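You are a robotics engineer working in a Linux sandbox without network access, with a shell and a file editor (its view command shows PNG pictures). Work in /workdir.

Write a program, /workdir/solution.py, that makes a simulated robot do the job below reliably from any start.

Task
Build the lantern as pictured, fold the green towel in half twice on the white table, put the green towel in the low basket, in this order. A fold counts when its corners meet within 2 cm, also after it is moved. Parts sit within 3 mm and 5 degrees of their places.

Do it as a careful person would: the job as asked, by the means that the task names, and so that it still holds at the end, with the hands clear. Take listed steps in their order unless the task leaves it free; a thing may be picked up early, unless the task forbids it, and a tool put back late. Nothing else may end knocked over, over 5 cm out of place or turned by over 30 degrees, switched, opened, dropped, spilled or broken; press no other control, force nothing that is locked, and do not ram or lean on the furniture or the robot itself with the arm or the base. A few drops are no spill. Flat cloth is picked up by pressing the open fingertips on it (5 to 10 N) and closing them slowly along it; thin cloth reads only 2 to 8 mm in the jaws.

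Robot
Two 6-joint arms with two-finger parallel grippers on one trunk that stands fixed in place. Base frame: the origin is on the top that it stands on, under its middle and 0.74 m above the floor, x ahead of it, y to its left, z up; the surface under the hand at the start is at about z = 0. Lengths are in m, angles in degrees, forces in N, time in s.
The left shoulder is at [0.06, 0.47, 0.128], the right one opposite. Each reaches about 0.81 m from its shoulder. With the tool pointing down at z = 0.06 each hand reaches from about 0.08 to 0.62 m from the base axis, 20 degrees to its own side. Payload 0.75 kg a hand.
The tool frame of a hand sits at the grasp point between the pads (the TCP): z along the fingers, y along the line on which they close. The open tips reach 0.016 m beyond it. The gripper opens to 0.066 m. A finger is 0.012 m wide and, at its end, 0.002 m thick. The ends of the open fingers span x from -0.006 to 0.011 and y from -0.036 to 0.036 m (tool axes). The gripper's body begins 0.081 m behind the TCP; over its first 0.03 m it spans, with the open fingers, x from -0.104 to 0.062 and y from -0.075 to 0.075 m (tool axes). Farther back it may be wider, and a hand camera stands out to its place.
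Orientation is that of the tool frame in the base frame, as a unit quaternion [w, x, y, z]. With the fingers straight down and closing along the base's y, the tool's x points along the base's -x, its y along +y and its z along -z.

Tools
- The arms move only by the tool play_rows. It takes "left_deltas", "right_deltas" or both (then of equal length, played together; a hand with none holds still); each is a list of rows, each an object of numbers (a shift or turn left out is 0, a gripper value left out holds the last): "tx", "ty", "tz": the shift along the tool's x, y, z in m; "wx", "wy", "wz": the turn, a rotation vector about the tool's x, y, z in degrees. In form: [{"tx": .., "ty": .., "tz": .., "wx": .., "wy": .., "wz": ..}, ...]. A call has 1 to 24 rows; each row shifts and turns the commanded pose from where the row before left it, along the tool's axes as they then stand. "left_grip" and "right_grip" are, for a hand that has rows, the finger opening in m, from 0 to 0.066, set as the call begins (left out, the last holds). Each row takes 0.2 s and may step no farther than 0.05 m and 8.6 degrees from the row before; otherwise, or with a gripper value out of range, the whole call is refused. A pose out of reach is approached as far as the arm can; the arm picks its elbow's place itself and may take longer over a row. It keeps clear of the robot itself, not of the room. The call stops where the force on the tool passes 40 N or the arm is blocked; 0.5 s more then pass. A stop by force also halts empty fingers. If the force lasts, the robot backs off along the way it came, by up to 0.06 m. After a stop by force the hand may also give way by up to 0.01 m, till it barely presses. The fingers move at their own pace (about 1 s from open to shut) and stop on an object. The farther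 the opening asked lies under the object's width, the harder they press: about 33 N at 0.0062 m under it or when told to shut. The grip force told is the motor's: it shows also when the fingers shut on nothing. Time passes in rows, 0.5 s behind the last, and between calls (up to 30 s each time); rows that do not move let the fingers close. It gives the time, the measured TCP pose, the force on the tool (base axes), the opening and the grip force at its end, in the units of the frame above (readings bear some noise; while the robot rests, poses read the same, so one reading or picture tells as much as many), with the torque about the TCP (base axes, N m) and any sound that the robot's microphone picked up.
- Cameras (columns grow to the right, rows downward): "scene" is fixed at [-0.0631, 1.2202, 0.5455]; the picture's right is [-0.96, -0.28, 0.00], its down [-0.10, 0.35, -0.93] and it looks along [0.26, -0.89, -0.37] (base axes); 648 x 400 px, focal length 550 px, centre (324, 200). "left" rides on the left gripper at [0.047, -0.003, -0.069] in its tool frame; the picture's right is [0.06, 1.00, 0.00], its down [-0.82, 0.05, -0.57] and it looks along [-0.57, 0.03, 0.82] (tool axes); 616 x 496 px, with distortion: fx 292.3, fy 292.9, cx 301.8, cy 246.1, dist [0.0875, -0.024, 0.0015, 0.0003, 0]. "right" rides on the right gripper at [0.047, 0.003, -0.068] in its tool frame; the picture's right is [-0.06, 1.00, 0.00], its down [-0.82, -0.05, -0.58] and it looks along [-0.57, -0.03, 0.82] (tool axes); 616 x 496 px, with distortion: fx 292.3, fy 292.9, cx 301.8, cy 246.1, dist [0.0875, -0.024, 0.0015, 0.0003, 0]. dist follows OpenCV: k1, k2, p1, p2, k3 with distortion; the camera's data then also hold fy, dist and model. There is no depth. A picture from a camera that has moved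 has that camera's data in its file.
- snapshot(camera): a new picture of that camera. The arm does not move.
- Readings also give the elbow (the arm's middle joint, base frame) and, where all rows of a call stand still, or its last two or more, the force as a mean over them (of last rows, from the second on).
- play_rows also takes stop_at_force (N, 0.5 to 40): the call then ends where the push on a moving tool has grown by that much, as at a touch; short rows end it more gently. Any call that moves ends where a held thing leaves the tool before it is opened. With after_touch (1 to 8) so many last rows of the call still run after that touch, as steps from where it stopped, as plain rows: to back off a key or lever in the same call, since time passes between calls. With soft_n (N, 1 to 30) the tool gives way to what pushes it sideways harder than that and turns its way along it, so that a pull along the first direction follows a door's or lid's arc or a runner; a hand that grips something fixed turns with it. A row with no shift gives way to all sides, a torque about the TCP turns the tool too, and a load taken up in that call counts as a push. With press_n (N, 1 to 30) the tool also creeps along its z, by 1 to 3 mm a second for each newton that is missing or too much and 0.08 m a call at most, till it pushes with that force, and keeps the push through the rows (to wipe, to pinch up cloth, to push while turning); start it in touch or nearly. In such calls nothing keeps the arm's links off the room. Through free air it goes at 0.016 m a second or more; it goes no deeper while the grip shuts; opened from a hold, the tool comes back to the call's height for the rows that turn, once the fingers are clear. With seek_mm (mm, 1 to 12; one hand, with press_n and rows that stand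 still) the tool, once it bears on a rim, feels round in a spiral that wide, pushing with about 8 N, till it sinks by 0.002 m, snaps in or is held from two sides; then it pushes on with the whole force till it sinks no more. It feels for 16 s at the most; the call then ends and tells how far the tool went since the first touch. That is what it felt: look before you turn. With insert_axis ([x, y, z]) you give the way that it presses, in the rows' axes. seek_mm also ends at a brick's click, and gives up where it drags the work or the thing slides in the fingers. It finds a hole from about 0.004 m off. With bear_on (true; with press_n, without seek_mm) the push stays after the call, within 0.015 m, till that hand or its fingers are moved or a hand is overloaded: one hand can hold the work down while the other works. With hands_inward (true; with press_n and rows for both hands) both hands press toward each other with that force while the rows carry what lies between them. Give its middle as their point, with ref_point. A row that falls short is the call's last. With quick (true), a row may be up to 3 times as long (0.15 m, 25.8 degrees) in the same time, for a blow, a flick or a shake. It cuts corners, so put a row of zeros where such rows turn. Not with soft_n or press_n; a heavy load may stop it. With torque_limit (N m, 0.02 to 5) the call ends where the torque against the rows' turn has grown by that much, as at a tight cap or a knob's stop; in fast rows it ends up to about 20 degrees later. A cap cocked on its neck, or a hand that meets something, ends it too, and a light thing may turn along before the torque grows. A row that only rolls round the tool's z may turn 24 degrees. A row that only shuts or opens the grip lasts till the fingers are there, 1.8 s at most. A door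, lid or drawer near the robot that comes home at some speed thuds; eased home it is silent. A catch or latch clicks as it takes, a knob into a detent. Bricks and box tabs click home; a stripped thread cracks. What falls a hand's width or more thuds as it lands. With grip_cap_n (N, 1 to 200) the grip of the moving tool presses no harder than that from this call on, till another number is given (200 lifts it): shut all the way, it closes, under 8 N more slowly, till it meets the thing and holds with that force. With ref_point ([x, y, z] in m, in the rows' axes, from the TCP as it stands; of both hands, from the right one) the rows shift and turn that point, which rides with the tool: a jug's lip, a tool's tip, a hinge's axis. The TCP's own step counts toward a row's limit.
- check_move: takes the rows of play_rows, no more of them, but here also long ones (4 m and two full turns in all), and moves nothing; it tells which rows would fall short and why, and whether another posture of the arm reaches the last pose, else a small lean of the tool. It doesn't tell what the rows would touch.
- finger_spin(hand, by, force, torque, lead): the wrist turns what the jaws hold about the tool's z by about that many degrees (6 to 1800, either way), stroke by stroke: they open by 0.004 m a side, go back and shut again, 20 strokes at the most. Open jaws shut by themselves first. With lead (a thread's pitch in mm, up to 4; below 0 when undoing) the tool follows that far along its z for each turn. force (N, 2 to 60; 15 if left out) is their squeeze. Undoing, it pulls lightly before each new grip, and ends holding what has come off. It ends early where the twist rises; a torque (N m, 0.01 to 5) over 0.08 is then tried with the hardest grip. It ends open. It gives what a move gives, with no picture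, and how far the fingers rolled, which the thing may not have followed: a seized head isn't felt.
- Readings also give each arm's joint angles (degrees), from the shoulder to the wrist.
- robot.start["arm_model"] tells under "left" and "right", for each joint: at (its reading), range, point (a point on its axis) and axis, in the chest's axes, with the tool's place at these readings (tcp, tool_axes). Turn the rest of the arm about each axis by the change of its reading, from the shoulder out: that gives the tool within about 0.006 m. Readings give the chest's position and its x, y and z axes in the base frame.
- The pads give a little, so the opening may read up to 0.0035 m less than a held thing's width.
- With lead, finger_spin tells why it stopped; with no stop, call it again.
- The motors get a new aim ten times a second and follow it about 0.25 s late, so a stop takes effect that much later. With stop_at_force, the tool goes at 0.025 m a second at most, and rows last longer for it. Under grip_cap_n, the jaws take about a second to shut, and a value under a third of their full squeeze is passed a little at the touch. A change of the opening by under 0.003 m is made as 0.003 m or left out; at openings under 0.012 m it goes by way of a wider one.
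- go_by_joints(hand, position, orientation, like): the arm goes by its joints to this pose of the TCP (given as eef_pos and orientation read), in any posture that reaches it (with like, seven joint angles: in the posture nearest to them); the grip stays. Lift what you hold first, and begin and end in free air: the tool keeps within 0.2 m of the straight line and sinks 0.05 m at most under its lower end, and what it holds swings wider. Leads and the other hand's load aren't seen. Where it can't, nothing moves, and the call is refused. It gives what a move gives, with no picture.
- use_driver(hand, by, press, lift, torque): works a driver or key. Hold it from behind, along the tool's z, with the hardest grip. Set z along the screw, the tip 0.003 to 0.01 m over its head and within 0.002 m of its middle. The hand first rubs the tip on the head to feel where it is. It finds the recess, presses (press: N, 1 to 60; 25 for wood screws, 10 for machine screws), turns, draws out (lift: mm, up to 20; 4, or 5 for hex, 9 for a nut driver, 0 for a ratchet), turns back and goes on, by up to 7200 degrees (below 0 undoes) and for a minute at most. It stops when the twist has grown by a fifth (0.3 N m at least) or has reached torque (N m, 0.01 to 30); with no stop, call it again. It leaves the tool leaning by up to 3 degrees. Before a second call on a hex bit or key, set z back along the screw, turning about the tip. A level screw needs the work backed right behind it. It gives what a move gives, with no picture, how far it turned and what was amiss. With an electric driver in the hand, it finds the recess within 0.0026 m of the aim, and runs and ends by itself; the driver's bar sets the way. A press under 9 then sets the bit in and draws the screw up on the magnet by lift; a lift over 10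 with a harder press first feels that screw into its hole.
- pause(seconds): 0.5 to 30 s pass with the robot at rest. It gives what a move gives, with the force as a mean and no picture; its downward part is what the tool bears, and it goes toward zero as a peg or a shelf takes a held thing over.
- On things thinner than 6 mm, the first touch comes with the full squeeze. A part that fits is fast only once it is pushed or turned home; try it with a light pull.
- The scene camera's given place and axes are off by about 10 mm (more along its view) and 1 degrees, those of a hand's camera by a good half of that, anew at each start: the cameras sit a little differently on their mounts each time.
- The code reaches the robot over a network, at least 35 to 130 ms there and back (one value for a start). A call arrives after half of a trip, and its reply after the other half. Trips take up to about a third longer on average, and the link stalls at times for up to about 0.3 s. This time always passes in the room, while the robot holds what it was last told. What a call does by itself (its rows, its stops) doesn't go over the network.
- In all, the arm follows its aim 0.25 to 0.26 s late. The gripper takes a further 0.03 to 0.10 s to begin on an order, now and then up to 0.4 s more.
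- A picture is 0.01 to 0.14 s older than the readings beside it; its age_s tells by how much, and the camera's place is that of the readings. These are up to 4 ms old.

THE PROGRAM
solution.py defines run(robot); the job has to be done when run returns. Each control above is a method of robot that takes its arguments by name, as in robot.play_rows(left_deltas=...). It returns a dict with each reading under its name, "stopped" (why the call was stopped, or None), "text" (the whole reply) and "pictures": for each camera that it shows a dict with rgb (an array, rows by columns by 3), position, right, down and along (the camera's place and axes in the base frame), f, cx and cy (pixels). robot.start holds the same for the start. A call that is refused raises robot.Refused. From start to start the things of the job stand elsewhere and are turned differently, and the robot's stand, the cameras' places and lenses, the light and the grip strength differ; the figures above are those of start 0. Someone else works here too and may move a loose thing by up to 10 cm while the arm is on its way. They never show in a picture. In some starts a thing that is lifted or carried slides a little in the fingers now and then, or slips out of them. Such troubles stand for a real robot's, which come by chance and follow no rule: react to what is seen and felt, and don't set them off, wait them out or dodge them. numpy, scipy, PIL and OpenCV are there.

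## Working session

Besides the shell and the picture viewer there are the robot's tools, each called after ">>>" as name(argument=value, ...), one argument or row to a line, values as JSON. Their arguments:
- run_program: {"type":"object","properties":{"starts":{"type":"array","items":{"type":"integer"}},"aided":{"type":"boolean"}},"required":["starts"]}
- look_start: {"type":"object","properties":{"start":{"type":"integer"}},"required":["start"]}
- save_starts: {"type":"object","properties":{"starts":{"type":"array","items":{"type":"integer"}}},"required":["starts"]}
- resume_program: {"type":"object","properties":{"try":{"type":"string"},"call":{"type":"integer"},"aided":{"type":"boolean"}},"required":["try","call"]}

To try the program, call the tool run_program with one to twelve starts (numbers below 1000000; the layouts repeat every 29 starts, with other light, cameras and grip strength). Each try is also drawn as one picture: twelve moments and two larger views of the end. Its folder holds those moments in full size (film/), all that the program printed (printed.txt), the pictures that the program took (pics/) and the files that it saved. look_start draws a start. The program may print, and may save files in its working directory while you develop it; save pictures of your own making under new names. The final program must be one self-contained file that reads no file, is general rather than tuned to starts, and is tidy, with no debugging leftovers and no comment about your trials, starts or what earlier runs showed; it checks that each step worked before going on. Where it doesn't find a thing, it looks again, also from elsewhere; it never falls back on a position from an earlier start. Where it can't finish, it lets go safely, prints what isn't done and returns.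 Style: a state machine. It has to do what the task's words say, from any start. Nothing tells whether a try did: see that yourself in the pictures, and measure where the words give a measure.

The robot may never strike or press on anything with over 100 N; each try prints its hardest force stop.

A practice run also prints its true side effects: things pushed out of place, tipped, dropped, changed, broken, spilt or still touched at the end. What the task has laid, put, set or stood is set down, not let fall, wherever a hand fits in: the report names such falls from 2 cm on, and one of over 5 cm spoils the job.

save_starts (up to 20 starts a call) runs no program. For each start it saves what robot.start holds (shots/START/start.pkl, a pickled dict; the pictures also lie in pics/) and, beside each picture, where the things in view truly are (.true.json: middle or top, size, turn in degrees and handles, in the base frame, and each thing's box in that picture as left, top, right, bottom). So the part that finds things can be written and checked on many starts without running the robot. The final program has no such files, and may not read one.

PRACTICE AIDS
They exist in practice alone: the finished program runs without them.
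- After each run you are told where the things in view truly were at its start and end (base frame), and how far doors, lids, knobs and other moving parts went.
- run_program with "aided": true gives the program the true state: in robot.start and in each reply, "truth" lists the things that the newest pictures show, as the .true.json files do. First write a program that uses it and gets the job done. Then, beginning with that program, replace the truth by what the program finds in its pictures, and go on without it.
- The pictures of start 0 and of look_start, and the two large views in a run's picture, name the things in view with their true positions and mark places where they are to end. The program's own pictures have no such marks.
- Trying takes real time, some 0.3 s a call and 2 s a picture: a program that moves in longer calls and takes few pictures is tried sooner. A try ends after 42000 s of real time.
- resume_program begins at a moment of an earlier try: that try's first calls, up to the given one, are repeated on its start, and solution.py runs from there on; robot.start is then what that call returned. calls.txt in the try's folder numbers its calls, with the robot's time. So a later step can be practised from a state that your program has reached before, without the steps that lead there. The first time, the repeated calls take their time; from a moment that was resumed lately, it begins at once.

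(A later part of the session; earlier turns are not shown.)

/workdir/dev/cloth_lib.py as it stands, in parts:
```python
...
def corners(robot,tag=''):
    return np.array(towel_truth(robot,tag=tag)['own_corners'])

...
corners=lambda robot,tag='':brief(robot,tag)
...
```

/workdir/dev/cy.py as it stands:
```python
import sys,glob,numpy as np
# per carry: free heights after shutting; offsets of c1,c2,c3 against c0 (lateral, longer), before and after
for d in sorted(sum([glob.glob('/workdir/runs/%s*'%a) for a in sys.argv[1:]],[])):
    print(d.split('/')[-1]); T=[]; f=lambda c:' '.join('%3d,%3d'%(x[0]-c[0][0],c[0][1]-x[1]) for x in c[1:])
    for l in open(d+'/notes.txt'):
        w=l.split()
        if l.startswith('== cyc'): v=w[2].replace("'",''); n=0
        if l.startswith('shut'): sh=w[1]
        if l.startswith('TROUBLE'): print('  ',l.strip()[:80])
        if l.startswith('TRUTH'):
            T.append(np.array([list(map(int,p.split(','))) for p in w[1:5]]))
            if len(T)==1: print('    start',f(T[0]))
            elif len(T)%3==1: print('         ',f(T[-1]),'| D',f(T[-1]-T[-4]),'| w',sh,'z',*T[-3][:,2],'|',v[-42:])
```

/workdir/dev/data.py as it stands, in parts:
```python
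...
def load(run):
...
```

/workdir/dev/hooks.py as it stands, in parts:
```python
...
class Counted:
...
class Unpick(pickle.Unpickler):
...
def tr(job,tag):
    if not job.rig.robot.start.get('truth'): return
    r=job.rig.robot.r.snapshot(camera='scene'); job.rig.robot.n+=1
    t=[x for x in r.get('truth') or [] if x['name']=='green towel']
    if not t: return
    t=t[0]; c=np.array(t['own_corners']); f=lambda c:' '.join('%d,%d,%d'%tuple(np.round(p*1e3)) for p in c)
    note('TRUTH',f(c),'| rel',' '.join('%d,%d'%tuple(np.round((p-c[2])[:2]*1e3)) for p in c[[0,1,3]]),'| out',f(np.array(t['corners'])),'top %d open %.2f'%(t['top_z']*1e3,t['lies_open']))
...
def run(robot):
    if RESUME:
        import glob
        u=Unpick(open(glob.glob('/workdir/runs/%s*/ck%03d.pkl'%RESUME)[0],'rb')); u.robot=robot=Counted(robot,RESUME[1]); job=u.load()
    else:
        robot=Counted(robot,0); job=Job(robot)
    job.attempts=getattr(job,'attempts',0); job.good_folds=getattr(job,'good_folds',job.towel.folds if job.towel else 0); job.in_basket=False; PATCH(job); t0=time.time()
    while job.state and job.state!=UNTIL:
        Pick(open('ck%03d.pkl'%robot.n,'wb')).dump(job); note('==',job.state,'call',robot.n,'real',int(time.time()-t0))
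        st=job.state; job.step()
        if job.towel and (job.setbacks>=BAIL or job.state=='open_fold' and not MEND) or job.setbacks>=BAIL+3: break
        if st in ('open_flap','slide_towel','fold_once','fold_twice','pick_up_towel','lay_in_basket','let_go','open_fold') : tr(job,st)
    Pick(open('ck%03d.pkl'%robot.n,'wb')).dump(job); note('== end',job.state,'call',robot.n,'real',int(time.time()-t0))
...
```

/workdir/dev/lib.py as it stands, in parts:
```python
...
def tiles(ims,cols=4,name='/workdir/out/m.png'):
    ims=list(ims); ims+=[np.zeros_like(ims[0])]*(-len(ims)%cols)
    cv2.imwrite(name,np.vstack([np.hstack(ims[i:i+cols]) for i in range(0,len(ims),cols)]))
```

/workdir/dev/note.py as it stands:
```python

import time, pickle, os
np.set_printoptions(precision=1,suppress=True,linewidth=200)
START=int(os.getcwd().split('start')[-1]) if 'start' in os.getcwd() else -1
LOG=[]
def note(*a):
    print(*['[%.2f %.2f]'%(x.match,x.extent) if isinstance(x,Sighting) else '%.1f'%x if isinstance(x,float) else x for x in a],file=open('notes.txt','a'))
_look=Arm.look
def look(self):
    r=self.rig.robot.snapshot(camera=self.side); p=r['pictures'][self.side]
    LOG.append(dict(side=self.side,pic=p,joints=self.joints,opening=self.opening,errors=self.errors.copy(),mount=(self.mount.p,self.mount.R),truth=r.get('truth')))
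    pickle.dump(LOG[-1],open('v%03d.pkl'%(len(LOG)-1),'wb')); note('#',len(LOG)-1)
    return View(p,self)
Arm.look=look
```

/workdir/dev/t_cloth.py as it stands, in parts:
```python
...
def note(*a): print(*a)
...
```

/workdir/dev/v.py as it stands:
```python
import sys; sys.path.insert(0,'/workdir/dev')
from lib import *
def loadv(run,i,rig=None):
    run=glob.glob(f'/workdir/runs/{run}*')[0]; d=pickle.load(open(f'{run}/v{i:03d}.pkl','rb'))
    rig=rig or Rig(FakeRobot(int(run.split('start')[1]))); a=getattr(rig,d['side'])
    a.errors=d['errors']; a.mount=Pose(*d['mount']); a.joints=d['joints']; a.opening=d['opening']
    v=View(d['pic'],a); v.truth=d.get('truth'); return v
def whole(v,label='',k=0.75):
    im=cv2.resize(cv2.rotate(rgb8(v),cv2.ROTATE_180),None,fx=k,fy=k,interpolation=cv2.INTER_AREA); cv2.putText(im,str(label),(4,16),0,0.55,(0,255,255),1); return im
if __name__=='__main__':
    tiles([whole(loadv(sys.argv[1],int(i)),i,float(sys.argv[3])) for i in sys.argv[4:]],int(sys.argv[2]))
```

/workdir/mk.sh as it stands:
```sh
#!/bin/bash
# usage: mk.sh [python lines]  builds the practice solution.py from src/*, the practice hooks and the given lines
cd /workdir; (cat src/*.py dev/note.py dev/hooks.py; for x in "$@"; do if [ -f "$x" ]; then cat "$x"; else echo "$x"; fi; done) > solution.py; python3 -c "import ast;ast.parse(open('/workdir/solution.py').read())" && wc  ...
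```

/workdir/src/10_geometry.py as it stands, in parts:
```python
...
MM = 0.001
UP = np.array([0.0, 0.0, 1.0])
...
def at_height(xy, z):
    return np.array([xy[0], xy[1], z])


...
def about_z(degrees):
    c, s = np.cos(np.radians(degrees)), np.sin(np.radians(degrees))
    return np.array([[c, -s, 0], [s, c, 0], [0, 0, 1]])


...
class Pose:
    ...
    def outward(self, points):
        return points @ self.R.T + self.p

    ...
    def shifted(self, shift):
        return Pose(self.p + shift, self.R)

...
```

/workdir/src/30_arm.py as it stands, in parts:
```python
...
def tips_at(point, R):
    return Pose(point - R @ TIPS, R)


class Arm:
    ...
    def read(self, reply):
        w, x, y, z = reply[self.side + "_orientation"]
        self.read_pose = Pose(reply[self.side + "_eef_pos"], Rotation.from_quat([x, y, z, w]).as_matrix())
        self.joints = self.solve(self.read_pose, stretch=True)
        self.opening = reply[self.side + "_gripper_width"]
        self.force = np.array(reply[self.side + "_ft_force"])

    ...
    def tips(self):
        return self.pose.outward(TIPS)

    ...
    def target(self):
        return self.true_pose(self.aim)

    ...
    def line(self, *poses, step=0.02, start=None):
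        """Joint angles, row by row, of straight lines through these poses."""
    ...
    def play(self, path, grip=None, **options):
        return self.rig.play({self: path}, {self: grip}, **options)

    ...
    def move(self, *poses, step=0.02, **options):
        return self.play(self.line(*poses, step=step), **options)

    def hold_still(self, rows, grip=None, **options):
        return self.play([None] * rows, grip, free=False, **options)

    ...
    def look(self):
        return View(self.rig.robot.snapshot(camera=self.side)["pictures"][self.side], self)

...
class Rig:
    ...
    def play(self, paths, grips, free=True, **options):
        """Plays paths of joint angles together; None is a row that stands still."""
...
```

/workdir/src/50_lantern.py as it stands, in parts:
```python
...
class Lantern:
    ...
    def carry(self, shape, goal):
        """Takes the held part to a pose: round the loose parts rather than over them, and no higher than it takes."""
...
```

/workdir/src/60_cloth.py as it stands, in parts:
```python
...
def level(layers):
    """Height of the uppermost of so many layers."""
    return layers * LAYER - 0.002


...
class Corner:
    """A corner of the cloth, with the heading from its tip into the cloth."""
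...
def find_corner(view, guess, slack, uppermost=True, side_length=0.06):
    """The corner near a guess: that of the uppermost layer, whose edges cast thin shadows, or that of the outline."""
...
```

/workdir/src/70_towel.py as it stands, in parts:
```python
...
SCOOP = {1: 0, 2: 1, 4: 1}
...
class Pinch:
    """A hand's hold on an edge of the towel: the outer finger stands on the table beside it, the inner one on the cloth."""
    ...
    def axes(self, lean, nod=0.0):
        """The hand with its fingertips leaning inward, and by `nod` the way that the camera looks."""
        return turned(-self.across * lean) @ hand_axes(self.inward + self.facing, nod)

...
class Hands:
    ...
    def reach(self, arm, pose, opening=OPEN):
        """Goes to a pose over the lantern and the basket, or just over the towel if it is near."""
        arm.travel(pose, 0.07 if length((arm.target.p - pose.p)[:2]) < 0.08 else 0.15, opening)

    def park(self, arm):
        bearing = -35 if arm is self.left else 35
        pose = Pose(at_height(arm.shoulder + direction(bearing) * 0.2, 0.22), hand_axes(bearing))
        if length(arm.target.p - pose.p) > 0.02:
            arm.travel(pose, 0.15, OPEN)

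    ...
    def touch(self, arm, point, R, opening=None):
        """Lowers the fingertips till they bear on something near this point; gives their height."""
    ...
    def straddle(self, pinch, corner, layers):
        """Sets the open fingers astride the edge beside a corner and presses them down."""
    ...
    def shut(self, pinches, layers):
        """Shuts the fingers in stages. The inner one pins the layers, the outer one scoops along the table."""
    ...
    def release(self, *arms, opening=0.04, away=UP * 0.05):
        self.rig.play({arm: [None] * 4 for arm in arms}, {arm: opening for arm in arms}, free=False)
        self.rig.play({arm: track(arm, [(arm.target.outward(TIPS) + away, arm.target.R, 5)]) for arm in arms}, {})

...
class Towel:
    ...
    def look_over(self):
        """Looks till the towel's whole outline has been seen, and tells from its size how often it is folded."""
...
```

```bash
cd /workdir && python3 dev/st.py 086
```

```text
start143 VAR 18.0 4.0 35.0 -50.0 open(l3.4 18) open(r5.8 9) slid(9) slid(9)
   fold_once@295 F4 F11 w4.3/6.3 g-8,1 g-3,-7 | 1-0 -2,-2 2-3 1,-6 top 18  seen 2,1 3,1  seen 2,-4 6,-3
   fold_twice@334 F2 w9.9 g1,-10 | -4,-2 0,-7 -6,9 MAX 17 top 39  seen -5,24 -3,18
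   pick_up_towel@365 F10 w13.0 | 1,-21 1,-16 -9,7 MAX 29 top 376
   lay_in_basket@383  | -38,1 -37,-3 -22,9 MAX 38 top 46 END end
start144 VAR 18.0 9.0 35.0 -65.0!!!!!! END end
start145 VAR 24.0 9.0 35.0 -50.0 open(l4.0 18) open(r5.0 25) slid(10)
   fold_once@278 F4 F11 w4.0/4.0 g-12,4 g-1,-1 | 1-0 0,-7 2-3 -5,-11 top 22  seen 3,0 5,-6  seen -5,-10 -1,-8
   fold_twice@327 F9 !stopped in row 2 (left hand): th! | -1,-7 4,437 7,431 MAX 444 top 32 let_(19)
   fold_twice@352 F1 !stopped in row 4 (left hand): th! | -1,-7 -1,431 2,427 MAX 438 top 28 let_(19)
   fold_twice@375 F2 w6.6 g-2,-7 | -2,-7 -3,1 -5,13 MAX 20 top 35  seen -4,24 -4,22
   pick_up_towel@406 F11 w10.2 | -2,-14 -10,7 -12,16 MAX 31 top 376
   lay_in_basket@424  | -33,6 -24,7 -7,8 MAX 33 top 44 END end
start146 VAR 24.0 4.0 50.0 -65.0! open(l3.9 18) open(r4.5 32) slid(11)
   fold_once@265 F9 F10 w3.1/3.9 g-5,-4 g-3,-8 | 1-0 -1,-5 2-3 -6,-9 top 23  seen 0,0 2,-3  seen -3,-9 -1,-7
   fold_twice@314 F9 w10.4 g-1,-2 | 0,-6 -2,2 0,13 MAX 19 top 41  seen 0,22 -1,22
   pick_up_towel@345 F6 w12.6 | -3,-10 -14,5 -13,40 MAX 50 top 378
   lay_in_basket@363  | -10,6 9,13 16,12 MAX 26 top 40 END end
start147 VAR 18.0 9.0 50.0 -65.0! open(l3.5 18) open(r4.6 11) slid(10)
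   fold_once@273 F8 F12 w7.6/6.0 g-7,1 g-2,-1 | 1-0 9,-7 2-3 -1,-14 top 19  seen 7,1 9,-10  seen 2,-14 4,-15
   fold_twice@322 F4 w6.4 g-4,-2 | 9,-8 0,7 -4,14 MAX 25 top 40  seen -7,25 -8,22
   pick_up_towel@352 F9 w10.8 | -7,1 -22,40 -26,47 MAX 53 top 378
   lay_in_basket@371  | 4,15 19,22 24,27 MAX 36 top 40 END end
start148 VAR 18.0 4.0 65.0 -50.0 open(l4.9 18) open(r5.5 9) slid(9)
   fold_once@276 F9 F13 w8.6/5.9 g-8,-0 g-3,0 | 1-0 4,0 2-3 2,-8 top 20  seen 6,2 8,0  seen 4,-4 6,-4
   fold_twice@323 F3 w9.1 g2,-5 | 3,-1 15,-2 8,13 MAX 16 top 49  seen 9,14 6,18
   pick_up_towel@355 F9 w12.7 | 2,-5 16,-2 4,25 MAX 30 top 373
   lay_in_basket@373  | 2,-4 6,-17 25,-6 MAX 25 top 46 END end
start149 VAR 24.0 4.0 65.0 -65.0!! open(l3.1 18) open(r5.6 10) slid(10)
   fold_once@290 F10 F10 w8.1/4.0 g-4,-0 g-6,-9 | 1-0 5,-4 2-3 -4,-9 top 21  seen 4,0 6,-4  seen -2,-6 -1,-5
   fold_twice@338 F14 w9.6 g5,-3 | 5,-5 7,0 6,13 MAX 18 top 50  seen 4,19 0,20
   pick_up_towel@371 F7 w11.5 | 1,-9 -1,-4 -4,31 MAX 40 top 375
   lay_in_basket@389  | -2,18 6,15 22,21 MAX 30 top 48 END end
start150 VAR 24.0 9.0 65.0 -50.0! END end
start155 VAR 24.0 4.0 35.0 -65.0!! open(l3.6 18) open(r3.6 16) slid(11)
   fold_once@263 F9 F9 w5.6/4.4 g-8,0 g-0,-5 | 1-0 4,-3 2-3 -1,-6 top 20  seen 5,0 6,0  seen 2,-5 4,-4
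   fold_twice@302 F-1 w9.2 g-0,-3 | 4,-3 2,-1 -3,14 MAX 18 top 42  seen -6,17 -10,25
   pick_up_towel@333 F10 w13.6 | -1,-10 -11,-6 -23,19 MAX 36 top 381
   lay_in_basket@351  | -12,3 -3,8 4,14 MAX 19 top 43 END end
start163 VAR 24.0 9.0 50.0 -50.0 END end
start164 VAR 18.0 4.0 50.0 -50.0!! open(l4.7 18) open(r0.0 r0.0 r1.0 !the fingers have missed the towe! 17) let_(19) open(r3.9 9) slid(9)
   fold_once@311 F9 F12 w3.9/4.2 g-2,-2 g1,-8 | 1-0 3,-3 2-3 -1,-7 top 23  seen 10,-2 6,-1  seen -3,-7 0,-7
   fold_twice@353 F0 w9.1 g-0,-9 | -2,-4 0,1 -1,11 MAX 15 top 36  seen -8,8 -9,16
   pick_up_towel@388 F11 w12.2 | -1,-12 -10,-6 -8,7 MAX 20 top 377
   lay_in_basket@407  | 2,-7 7,4 23,3 MAX 23 top 54 END end
start171 VAR 18.0 9.0 65.0 -65.0! open(l4.4 18) open(r4.8 10) slid(10)
   fold_once@284 F7 F12 w3.7/4.1 g-7,-1 g-0,-8 | 1-0 15,-19 2-3 -8,-21 top 24  seen 12,-2 10,-24  seen -5,-19 -4,-25
   open_fold@330 r2.4 l4.1 | 289,-25 326,427 35,457 MAX 544 top 8 slid(8)
   fold_once@392 F9 F12 w5.8/4.1 g-14,4 g3,-7 | 1-0 -2,-7 2-3 -2,-7 top 20  seen 1,-1 -1,-6  seen -2,-4 -1,-6
   fold_twice@436 F0 w8.8 g2,-4 | -3,-7 -7,3 -8,14 MAX 21 top 41  seen -8,22 -6,30
   pick_up_towel@469 F10 w10.2 | -8,-13 -21,-1 -23,13 MAX 30 top 375
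   lay_in_basket@487  | -14,2 3,11 11,17 MAX 29 top 40 END end
```

```bash
cd /workdir && for d in runs/086_start1{43,45,47,49,55,64}; do echo ${d##*_}; awk '/== pick_up/{f=1;print p} /^TRUTH/{p=$0} f&&/^(shut|TRUTH)/{print} /== check_basket/{f=0}' $d/notes.txt | cut -d'|' -f1 | tr '\n' ';' | sed 's/  */ /g; s/TRUTH/\n    /g'; echo; done; python3 - <<'E'
import sys; sys.path.insert(0,'/workdir/dev')
from v import *
ims=[]
for s in (143,145,147,149):
    fs=sorted(glob.glob(f'/workdir/runs/086_start{s}/v*.pkl')); n=len(fs)
    for i in (n-3,n-2):
        ims.append(whole(loadv(f'086_start{s}',i),f'{s} {i}',0.75))
tiles(ims,4)
E
```

```text
start143

     197,-165,3 193,-167,10 197,-172,20 191,-156,22 ;shut 13.0;
     206,-128,14 211,-150,15 211,-151,30 201,-141,51 ;
     203,-48,325 204,-69,350 204,-64,363 194,-41,376 ;
     267,-400,18 256,-397,44 259,-404,55 278,-395,72 ;
     261,-400,11 223,-399,7 224,-403,13 239,-391,24 ;
start145

     199,-164,3 197,-171,12 196,-163,21 194,-151,24 ;shut 10.2;
     215,-134,14 213,-148,11 204,-142,50 202,-134,49 ;
     213,-52,337 211,-66,345 203,-45,375 201,-36,370 ;
     268,-395,31 253,-393,38 274,-382,70 284,-388,67 ;
     261,-395,12 228,-389,10 237,-388,32 254,-387,40 ;
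start147

     208,-182,3 217,-190,5 208,-175,16 204,-168,20 ;shut 10.8;
     236,-166,9 226,-165,16 212,-140,53 210,-134,59 ;
     220,-86,332 213,-85,337 198,-46,361 194,-39,364 ;
     249,-409,26 257,-406,34 274,-392,50 279,-390,57 ;
     236,-411,7 240,-396,9 255,-389,18 260,-384,22 ;
start149

     195,-162,3 200,-167,6 202,-162,17 201,-149,22 ;shut 11.5;
     212,-125,7 213,-138,6 213,-145,28 211,-120,62 ;
     215,-57,330 216,-66,333 214,-61,353 211,-26,373 ;
     343,-401,32 336,-402,33 347,-408,65 372,-406,73 ;
     302,-420,7 300,-402,11 308,-405,26 324,-399,29 ;
start155

     198,-89,3 202,-92,8 200,-90,17 195,-75,20 ;shut 13.6;
     226,-67,3 224,-76,11 213,-75,37 201,-61,46 ;
     216,16,322 215,6,329 205,10,350 193,35,364 ;
     233,-204,26 235,-204,44 256,-195,66 260,-190,69 ;
     226,-198,7 214,-195,11 223,-190,20 230,-184,23 ;
start164

     195,-94,3 193,-98,12 195,-93,18 194,-83,23 ;shut 12.2;
     213,-65,6 211,-76,14 207,-75,52 208,-64,55 ;
     207,14,323 206,2,337 197,8,371 199,21,373 ;
     247,-204,26 242,-202,38 258,-196,77 269,-200,73 ;
     214,-200,7 216,-207,13 221,-196,41 237,-197,42 ;
```

View /workdir/out/m.png

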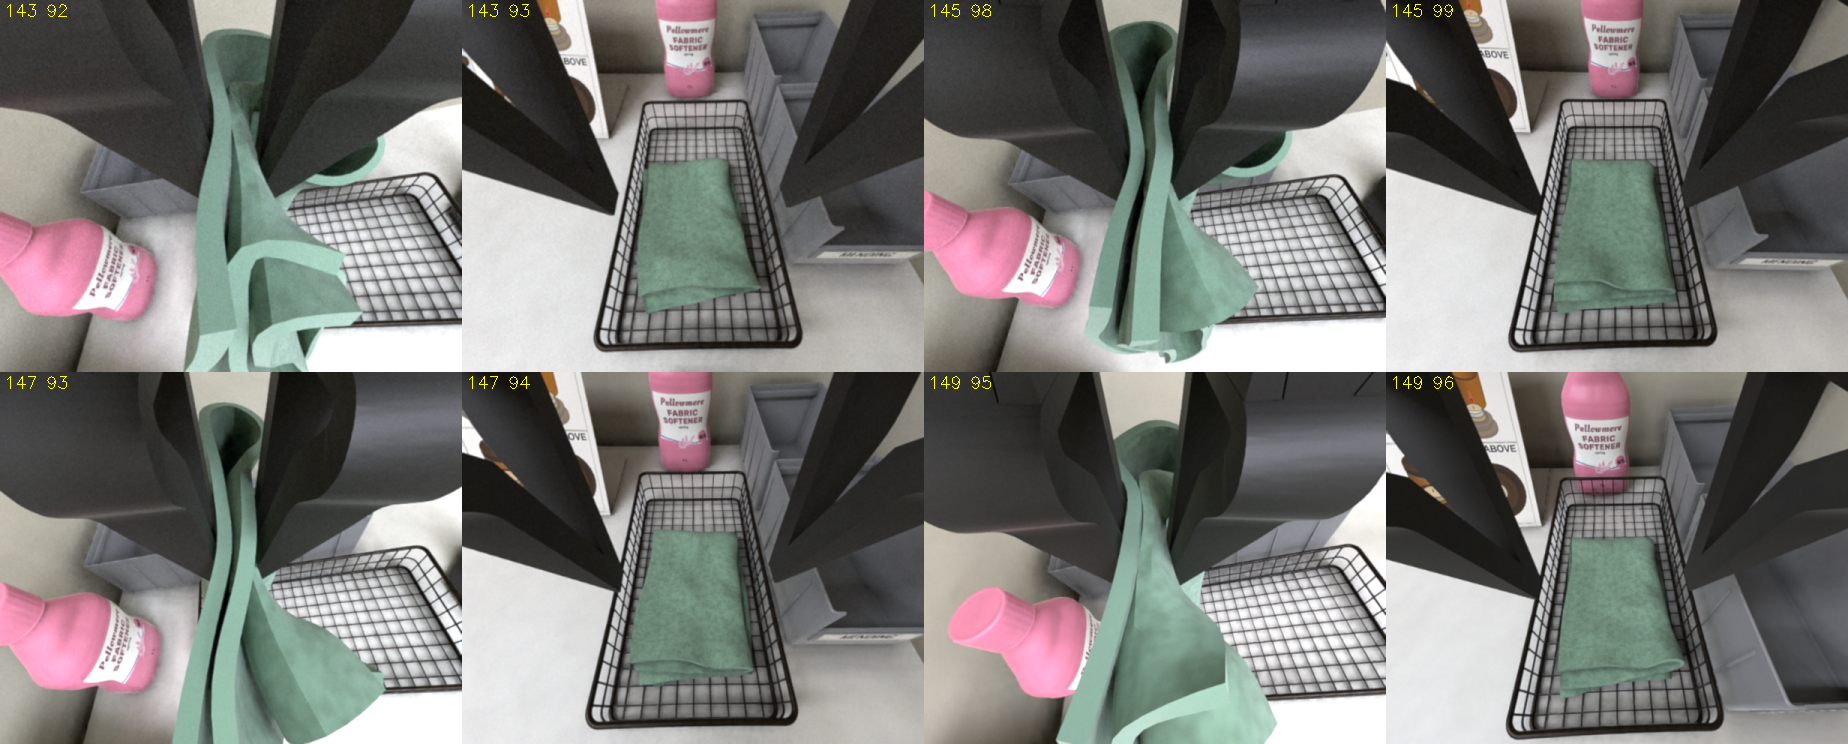

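```bash
cd /workdir && grep -l "hanging" runs/*/notes.txt | tr '\n' ' '; echo; for f in $(grep -l "hanging" runs/*/notes.txt | tail -5); do echo $f; grep -i "^TRUTH\|^shut" $f | cut -c1-130 | head -14; done | cut -c1-130 | head -60
```

```text
runs/047_start107/notes.txt runs/052_start107/notes.txt runs/053_start107/notes.txt runs/054_start107/notes.txt runs/055_start107/notes.txt runs/056_start107/notes.txt runs/057_start107/notes.txt runs/058_start107/notes.txt runs/059_start107/notes.txt runs/060_start107/notes.txt runs/061_start107/notes.txt runs/063_start107/notes.txt 
runs/058_start107/notes.txt
TRUTH start 441,7,11 429,20,8 437,17,3 421,11,25 | out 292,14,13 317,-209,10 460,-208,4 437,17,3 top 39.0 open 0.28
shut [0.2 8.3 2.7] [-0.7  1.8 11. ] 10.9
TRUTH taken 442,-12,11 430,1,8 439,-1,3 423,-8,25 | out 294,-6,13 334,-218,17 445,-207,17 439,-1,3 top 66.0 open 0.24
TRUTH hanging 433,-62,148 411,-61,130 391,-55,103 416,-45,148 | out 300,-80,263 419,-117,311 443,-70,203 301,-3,153 top 369.0 open
TRUTH over 516,-515,145 514,-480,127 506,-460,98 532,-492,143 | out 478,-516,317 520,-528,200 569,-377,147 527,-374,152 top 362.0 
TRUTH half 478,-517,7 493,-485,10 505,-474,8 499,-500,17 | out 401,-384,105 381,-509,121 499,-500,17 525,-370,29 top 167.0 open 0.
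TRUTH down 482,-524,7 494,-492,10 506,-479,8 503,-503,19 | out 289,-408,49 295,-514,39 482,-524,7 503,-370,42 top 84.0 open 0.25
TRUTH released 483,-524,7 494,-492,10 506,-479,8 504,-503,19 | out 278,-384,21 277,-522,27 483,-524,7 503,-370,42 top 49.0 open 0.
runs/059_start107/notes.txt
TRUTH start 441,7,11 429,20,8 437,17,3 421,11,25 | out 292,14,13 317,-209,10 460,-208,4 437,17,3 top 39.0 open 0.28
shut [2.6 4.7 3.4] [-0.8  0.4 10.4] 13.2
TRUTH taken 425,10,12 410,25,8 419,22,3 402,8,24 | out 290,4,26 309,-201,12 452,-201,5 419,22,3 top 51.0 open 0.24
TRUTH hanging 383,16,137 373,8,123 358,14,109 395,15,167 | out 306,-128,176 415,-129,103 452,-69,138 364,18,271 top 276.0 open 0.1
TRUTH over 487,-532,133 472,-525,113 469,-498,99 485,-546,163 | out 337,-530,91 371,-582,126 487,-536,269 403,-437,161 top 270.0 o
TRUTH half 472,-562,78 477,-549,7 480,-521,7 483,-540,66 | out 309,-533,13 472,-562,78 488,-455,90 377,-425,7 top 117.0 open 0.16
TRUTH down 463,-529,20 468,-533,11 481,-527,7 474,-507,44 | out 312,-502,10 481,-527,7 493,-412,52 349,-414,24 top 79.0 open 0.17
TRUTH released 460,-543,19 466,-545,11 478,-539,7 470,-522,32 | out 309,-506,8 478,-539,7 487,-402,23 326,-435,14 top 74.0 open 0.
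runs/060_start107/notes.txt
TRUTH start 441,7,11 429,20,8 437,17,3 421,11,25 | out 292,14,13 317,-209,10 460,-208,4 437,17,3 top 39.0 open 0.28
shut [3.1 1.4 1.5] [-2.2 -3.9  2.2] 9.2
TRUTH taken 445,7,11 433,20,8 441,17,3 426,11,25 | out 298,7,16 317,-202,11 459,-209,4 441,17,3 top 47.0 open 0.26
TRUTH hanging 398,5,107 375,0,100 356,-11,89 419,15,139 | out 357,-174,170 398,-179,170 426,14,212 356,0,198 top 259.0 open 0.13
TRUTH over 476,-537,98 478,-527,92 476,-513,82 469,-576,128 | out 300,-536,182 471,-592,215 495,-544,205 327,-478,126 top 256.0 op
TRUTH half 476,-546,13 480,-539,7 484,-521,8 489,-510,30 | out 301,-520,22 476,-546,13 482,-438,33 310,-419,33 top 99.0 open 0.18
TRUTH down 461,-547,16 468,-540,7 476,-523,8 476,-515,35 | out 288,-412,28 322,-538,27 468,-540,7 488,-385,20 top 75.0 open 0.21
TRUTH released 470,-532,12 477,-528,7 482,-513,8 487,-505,31 | out 287,-398,26 305,-527,10 477,-528,7 485,-372,7 top 66.0 open 0.2
runs/061_start107/notes.txt
TRUTH hanging 407,-36,104 390,-39,90 380,-44,77 408,-18,134 | out 326,-152,178 423,-136,107 469,-61,131 351,6,222 top 249.0 open 0
TRUTH at 462,-583,84 439,-548,32 441,-541,22 452,-576,70 | out 320,-543,59 462,-583,84 489,-489,135 333,-448,87 top 164.0 open 0.1
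TRUTH at 455,-583,72 445,-544,12 443,-542,7 471,-569,76 | out 300,-526,7 455,-583,72 491,-452,93 342,-411,41 top 128.0 open 0.18
TRUTH at 468,-549,20 477,-527,13 475,-525,7 483,-516,23 | out 286,-517,7 468,-549,20 494,-414,66 334,-398,8 top 91.0 open 0.20
TRUTH at 453,-537,18 471,-521,13 470,-520,7 474,-506,28 | out 286,-501,19 453,-537,18 498,-393,38 330,-382,8 top 72.0 open 0.19
TRUTH released 465,-540,17 481,-521,13 479,-520,7 482,-507,28 | out 284,-507,17 465,-540,17 497,-375,7 327,-387,7 top 62.0 open 0.
runs/063_start107/notes.txt
TRUTH start 372,-92,11 360,-79,8 369,-82,3 353,-89,25 | out 224,-86,13 250,-308,10 392,-307,4 369,-82,3 top 39.0 open 0.27
shut [ 4.2 -1.5  3.7] [-2.4 -5.3  9.7] 13.2
TRUTH taken 369,-95,42 363,-93,42 360,-88,26 349,-105,53 | out 240,-64,30 254,-287,11 396,-287,4 369,-88,10 top 53.0 open 0.25
TRUTH hanging 368,-221,369 360,-217,369 358,-212,352 345,-226,379 | out 251,-174,338 288,-279,143 400,-243,188 388,-163,155 top 37
TRUTH over 503,-383,367 498,-399,371 489,-399,347 504,-408,379 | out 439,-488,324 537,-490,189 534,-356,189 454,-360,155 top 379.0
TRUTH half 396,-382,161 391,-398,164 383,-398,140 398,-407,173 | out 369,-386,33 343,-496,119 525,-482,18 518,-370,46 top 173.0 op
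TRUTH down 288,-380,68 285,-395,71 277,-395,46 292,-404,80 | out 276,-389,30 260,-515,32 482,-495,20 472,-372,38 top 80.0 open 0.2
TRUTH released 261,-376,21 248,-389,15 261,-376,11 252,-401,34 | out 248,-389,15 261,-525,25 483,-496,19 473,-373,38 top 43.0 open
```

```bash
cd /workdir && cat > dev/cyc.py <<'E'

# repeated carries on the table, with variants of the pinch
LOOK=False
def cyc(job,o=66,a=40,l=12,z=24,draw=0,scoop=1,skew=0):
    T=job.towel; H=T.hands; arm=T.right
    T.look_over(); S=T.spread; H.park(T.left)
    p=Pinch(arm,S.turn+90,-90,-a*MM,o*MM); SCOOP[4]=scoop
    H.straddle(p,S.corners[0],4); H.shut([p],4); LOOK and arm.look()
    tr(job,'')
    H.carry({arm:[(at_height(arm.tips,h)+p.along*i,p.axes(le),rows) for i,h,le,rows in ((0.025,0.065,30 if scoop else 12,5),(0.075,0.22,12,8),(0.075,0.33,12,4))]},3,free=True)
    F=Pose(np.array([0.272,-0.035,-0.004]),about_z(90)); q=Pinch(arm,90,-90,0,0); c=S.depth/2+p.aside
    H.carry({arm:[(F.outward(np.array([x,c*sh,h])),q.axes(le),rows) for x,sh,h,rows,le in (
        (0.04,0.25,0.33,6,12),(0.13,0.25,0.235,7,12),(0.09,0.3,0.195,4,12),(0.01,0.5,0.115,6,12),(-0.08,0.75,max(0.04,z*MM+0.005),6,l),(-0.095,0.75,z*MM,3,l))]},0)
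    tr(job,'')
    if draw:
        s=arm.target
        arm.play(arm.line(s.shifted(-q.along*draw*MM+UP*draw*MM/3),step=0.012),0.04,free=False); arm.move(arm.target.shifted(UP*0.07))
    else: H.release(arm,opening=0.05,away=UP*0.1)
    tr(job,'')
def cycles(job):
    tr(job,'')
    for v in VARIANTS:
        note('== cyc',str(v).replace(' ',''),'call',job.rig.robot.n,'real 0')
        try: cyc(job,**v)
        except Trouble as t: note('TROUBLE',t); break
def run(robot):
    import glob
    u=Unpick(open(glob.glob('/workdir/runs/%s*/ck%03d.pkl'%RESUME)[0],'rb')); u.robot=robot=Counted(robot,RESUME[1]); cycles(u.load())
E
./mk.sh dev/cyc.py "RESUME=('078_start130',378)" "A=dict(o=58,a=22); B=dict(o=58,a=22,l=30,z=35,draw=45); VARIANTS=[A,B,A,B,A,B]"
```

```text
2135 solution.py
```

>>> resume_program(
  try="078_start130",
  call=378,
  aided=true,
)

```text
start 130: the program ran to its end; ended at 894 s after 163 calls; force stops 0; side effects: none; picture: runs/087_start130/film.png
truly, at the start (base frame, m): lantern foot middle [0.416, 0.208, 0.015], turned -89.0 degrees; lantern cup middle [0.208, 0.188, 0.007], turned -88.0 degrees; lantern tealight middle [0.214, 0.041, 0.009], turned 145.0 degrees; lantern glass middle [0.154, 0.304, 0.035], turned 5.0 degrees; lantern band middle [0.316, 0.342, 0.008], turned 150.0 degrees; lantern crown middle [0.524, 0.315, 0.013], turned 101.0 degrees; green towel middle [0.388, -0.112, 0.004], its own corners [[0.251, -0.344, 0.003], [0.394, -0.221, 0.008], [0.509, 0.128, 0.003], [0.42, -0.054, 0.008]], 81% lying open; white table top [0.35, -0.1, 0.0], turned -90.0 degrees; leaflet middle [0.654, -0.117, 0.133], turned -86.0 degrees; low basket middle [0.405, -0.469, 0.034], turned -91.0 degrees; laundry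 powder box middle [0.7, 0.25, 0.118], turned -90.0 degrees
truly, at the end (base frame, m): lantern foot middle [0.404, 0.434, 0.015], turned -57.0 degrees; lantern glass middle [0.404, 0.435, 0.059], turned 61.0 degrees; lantern band middle [0.405, 0.435, 0.032], turned 172.0 degrees; lantern crown middle [0.405, 0.435, 0.1], turned -137.0 degrees; green towel middle [0.273, -0.053, 0.016], its own corners [[0.237, -0.165, 0.005], [0.223, -0.186, 0.003], [0.212, -0.166, 0.01], [0.201, -0.143, 0.013]], 27% lying open; white table top [0.35, -0.1, 0.0], turned -90.0 degrees; low basket top [0.405, -0.469, 0.004], turned -91.0 degrees; low basket middle [0.405, -0.469, 0.034], turned -91.0 degrees; leaflet middle [0.654, -0.117, 0.133], turned -86.0 degrees; washing machine start button middle [0.213, 0.745, 0.021], slid to -0.0 (shut 0.0, open 0.002)
truly, parts that move: washing machine start button slides from 0 (shut) to 2 (open) mm: -0 at the start, -0 to -0 on the way, -0 at the end
```

```bash
cd /workdir && python3 dev/cy.py 087; grep "STOP" runs/087*/notes.txt | cut -c1-100
```

```text
087_start130
    start   5,  8   5,  7   9, -1
           -2, 15  -1, 12  -4,  0 | D  -7,  7  -6,  5 -13,  1 | w 12.5 z 6 11 30 45 | {o:58,a:22}
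           -4, 10  -4,  6 -10, -9 | D  -2, -5  -3, -6  -6, -9 | w 10.9 z 17 12 37 45 | {o:58,a:22,l:30,z:35,draw:45}
           -7,  6 -11, -1 -19,-20 | D  -3, -4  -7, -7  -9,-11 | w 9.7 z 12 13 34 42 | {o:58,a:22}
           -7, 27 -16, 13 -26, -8 | D   0, 21  -5, 14  -7, 12 | w 9.4 z 16 18 47 38 | {o:58,a:22,l:30,z:35,draw:45}
           -8, 21 -17,  6 -27,-16 | D  -1, -6  -1, -7  -1, -8 | w 9.4 z 12 14 36 33 | {o:58,a:22}
          -14, 21 -25,  1 -36,-22 | D  -6,  0  -8, -5  -9, -6 | w 10.9 z 22 13 36 34 | {o:58,a:22,l:30,z:35,draw:45}
STOPPED 397 stopped in row 4 (right hand): the held thing left the tool; the commanded pose is now t
STOPPED 450 stopped in row 4 (right hand): the held thing left the tool; the commanded pose is now t
STOPPED 531 stopped in row 4 (right hand): the held thing left the tool; the commanded pose is now t
```

```bash
cd /workdir && python3 - <<'E'
s=open('dev/cyc.py').read()
s=s.replace("skew=0):","ridge=0,F_=12,steps=1):")
s=s.replace("    H.straddle(p,S.corners[0],4); H.shut([p],4); LOOK and arm.look()\n","""    if ridge:
        R=p.axes(0); c=S.corners[0]; H.reach(arm,tips_at(at_height(c.tip,0.08)+p.across*-0.02+p.along*0.01,R))
        c=find_corner(arm.look(),Corner(at_height(c.tip,level(2)),c.inward),0.035,uppermost=False)
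        m=at_height(c.tip,0.02)+p.across*p.aside+p.along*(ridge*MM+p.opening/2)
        h=H.touch(arm,m,R,p.opening)
        arm.hold_still(8,press_n=F_); note('press',h/MM,arm.tips[2]/MM,arm.force)
        for g in np.linspace(p.opening,0.02,steps+1)[1:-1]: arm.hold_still(2,grip=g,press_n=F_)
        arm.hold_still(6,grip=0,press_n=F_); note('shut',arm.opening/MM); note('after',arm.tips[2]/MM,arm.force); scoop=0
    else: H.straddle(p,S.corners[0],4); H.shut([p],4)
    LOOK and arm.look()
    if arm.opening<0.009: tr(job,''); H.release(arm,opening=0.066); tr(job,''); tr(job,''); return
""")
s=s.replace("l=12,z=24","l=None,z=24").replace("    T=job.towel;","    l=l if l is not None else 0 if ridge else 12\n    T=job.towel;")
s=s.replace("(-0.08,0.75,max","(-0.08+ridge*MM,0.75,max").replace("(-0.095,0.75,z*MM","(-0.095+ridge*MM,0.75,z*MM")
open('dev/cyc.py','w').write(s)
E
./mk.sh dev/cyc.py "RESUME=('078_start130',378)" "LOOK=True; A=dict(o=62,a=40,ridge=22,F_=14); B=dict(o=66,a=40,ridge=22,F_=22,steps=3); VARIANTS=[A,B,A]"
```

```text
2146 solution.py
```

>>> resume_program(
  try="078_start130",
  call=378,
  aided=true,
)

```text
start 130: the program ran to its end; ended at 705 s after 47 calls; force stops 0; side effects: fresh towel is still touched; picture: runs/088_start130/film.png
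truly, at the start (base frame, m): lantern foot middle [0.416, 0.208, 0.015], turned -89.0 degrees; lantern cup middle [0.208, 0.188, 0.007], turned -88.0 degrees; lantern tealight middle [0.214, 0.041, 0.009], turned 145.0 degrees; lantern glass middle [0.154, 0.304, 0.035], turned 5.0 degrees; lantern band middle [0.316, 0.342, 0.008], turned 150.0 degrees; lantern crown middle [0.524, 0.315, 0.013], turned 101.0 degrees; green towel middle [0.388, -0.112, 0.004], its own corners [[0.251, -0.344, 0.003], [0.394, -0.221, 0.008], [0.509, 0.128, 0.003], [0.42, -0.054, 0.008]], 81% lying open; white table top [0.35, -0.1, 0.0], turned -90.0 degrees; leaflet middle [0.654, -0.117, 0.133], turned -86.0 degrees; low basket middle [0.405, -0.469, 0.034], turned -91.0 degrees; laundry powder box middle [0.7, 0.25, 0.118], turned -90.0 degrees
truly, at the end (base frame, m): lantern foot middle [0.404, 0.434, 0.015], turned -57.0 degrees; lantern glass middle [0.404, 0.435, 0.059], turned 61.0 degrees; lantern band middle [0.405, 0.435, 0.032], turned 172.0 degrees; lantern crown middle [0.405, 0.435, 0.1], turned -137.0 degrees; green towel middle [0.274, -0.047, 0.017], its own corners [[0.346, 0.03, 0.003], [0.226, -0.089, 0.003], [0.22, -0.146, 0.003], [0.228, -0.138, 0.011]], 23% lying open; white table top [0.35, -0.1, 0.0], turned -90.0 degrees; low basket top [0.405, -0.469, 0.004], turned -91.0 degrees; leaflet middle [0.654, -0.117, 0.133], turned -86.0 degrees; low basket middle [0.405, -0.469, 0.034], turned -91.0 degrees; washing machine start button middle [0.213, 0.745, 0.021], slid to -0.0 (shut 0.0, open 0.002)
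truly, parts that move: washing machine start button slides from 0 (shut) to 2 (open) mm: -0 at the start, -0 to -0 on the way, -0 at the end
```

```bash
cd /workdir && python3 dev/cy.py 088; grep "STOP\|^press\|^after\|^#\|TRUTH" runs/088*/notes.txt | cut -d'|' -f1 | cut -c1-100 | tr '\n' ';'
```

```text
088_start130
    start   5,  8   5,  7   9, -1
          -123,130 -132,184 -124,177 | D -128,122 -137,177 -133,178 | w 12.9 z 3 4 11 26 | {o:62,a:40,ridge:22,F_:14}
   TROUBLE stopped in row 2 (right hand): the held thing left the tool
TRUTH 199,-161,3 204,-169,5 204,-168,13 208,-160,22 ;# 0;# 1;# 2;press 16.0 11.5 [-1.  -1.6 16.6];after 12.3 [-1.1 -0.5 16. ];# 3;TRUTH 199,-140,3 203,-147,4 204,-148,11 219,-137,26 ;TRUTH 346,30,3 222,-100,3 214,-138,3 224,-133,17 ;TRUTH 346,30,3 223,-100,3 214,-154,3 222,-147,9 ;# 4;# 5;# 6;press 13.1 8.1 [-0.5 -2.  24.1];STOPPED 425 stopped in row 2 (right hand): the held thing left the tool; the commanded pose is now t;
```

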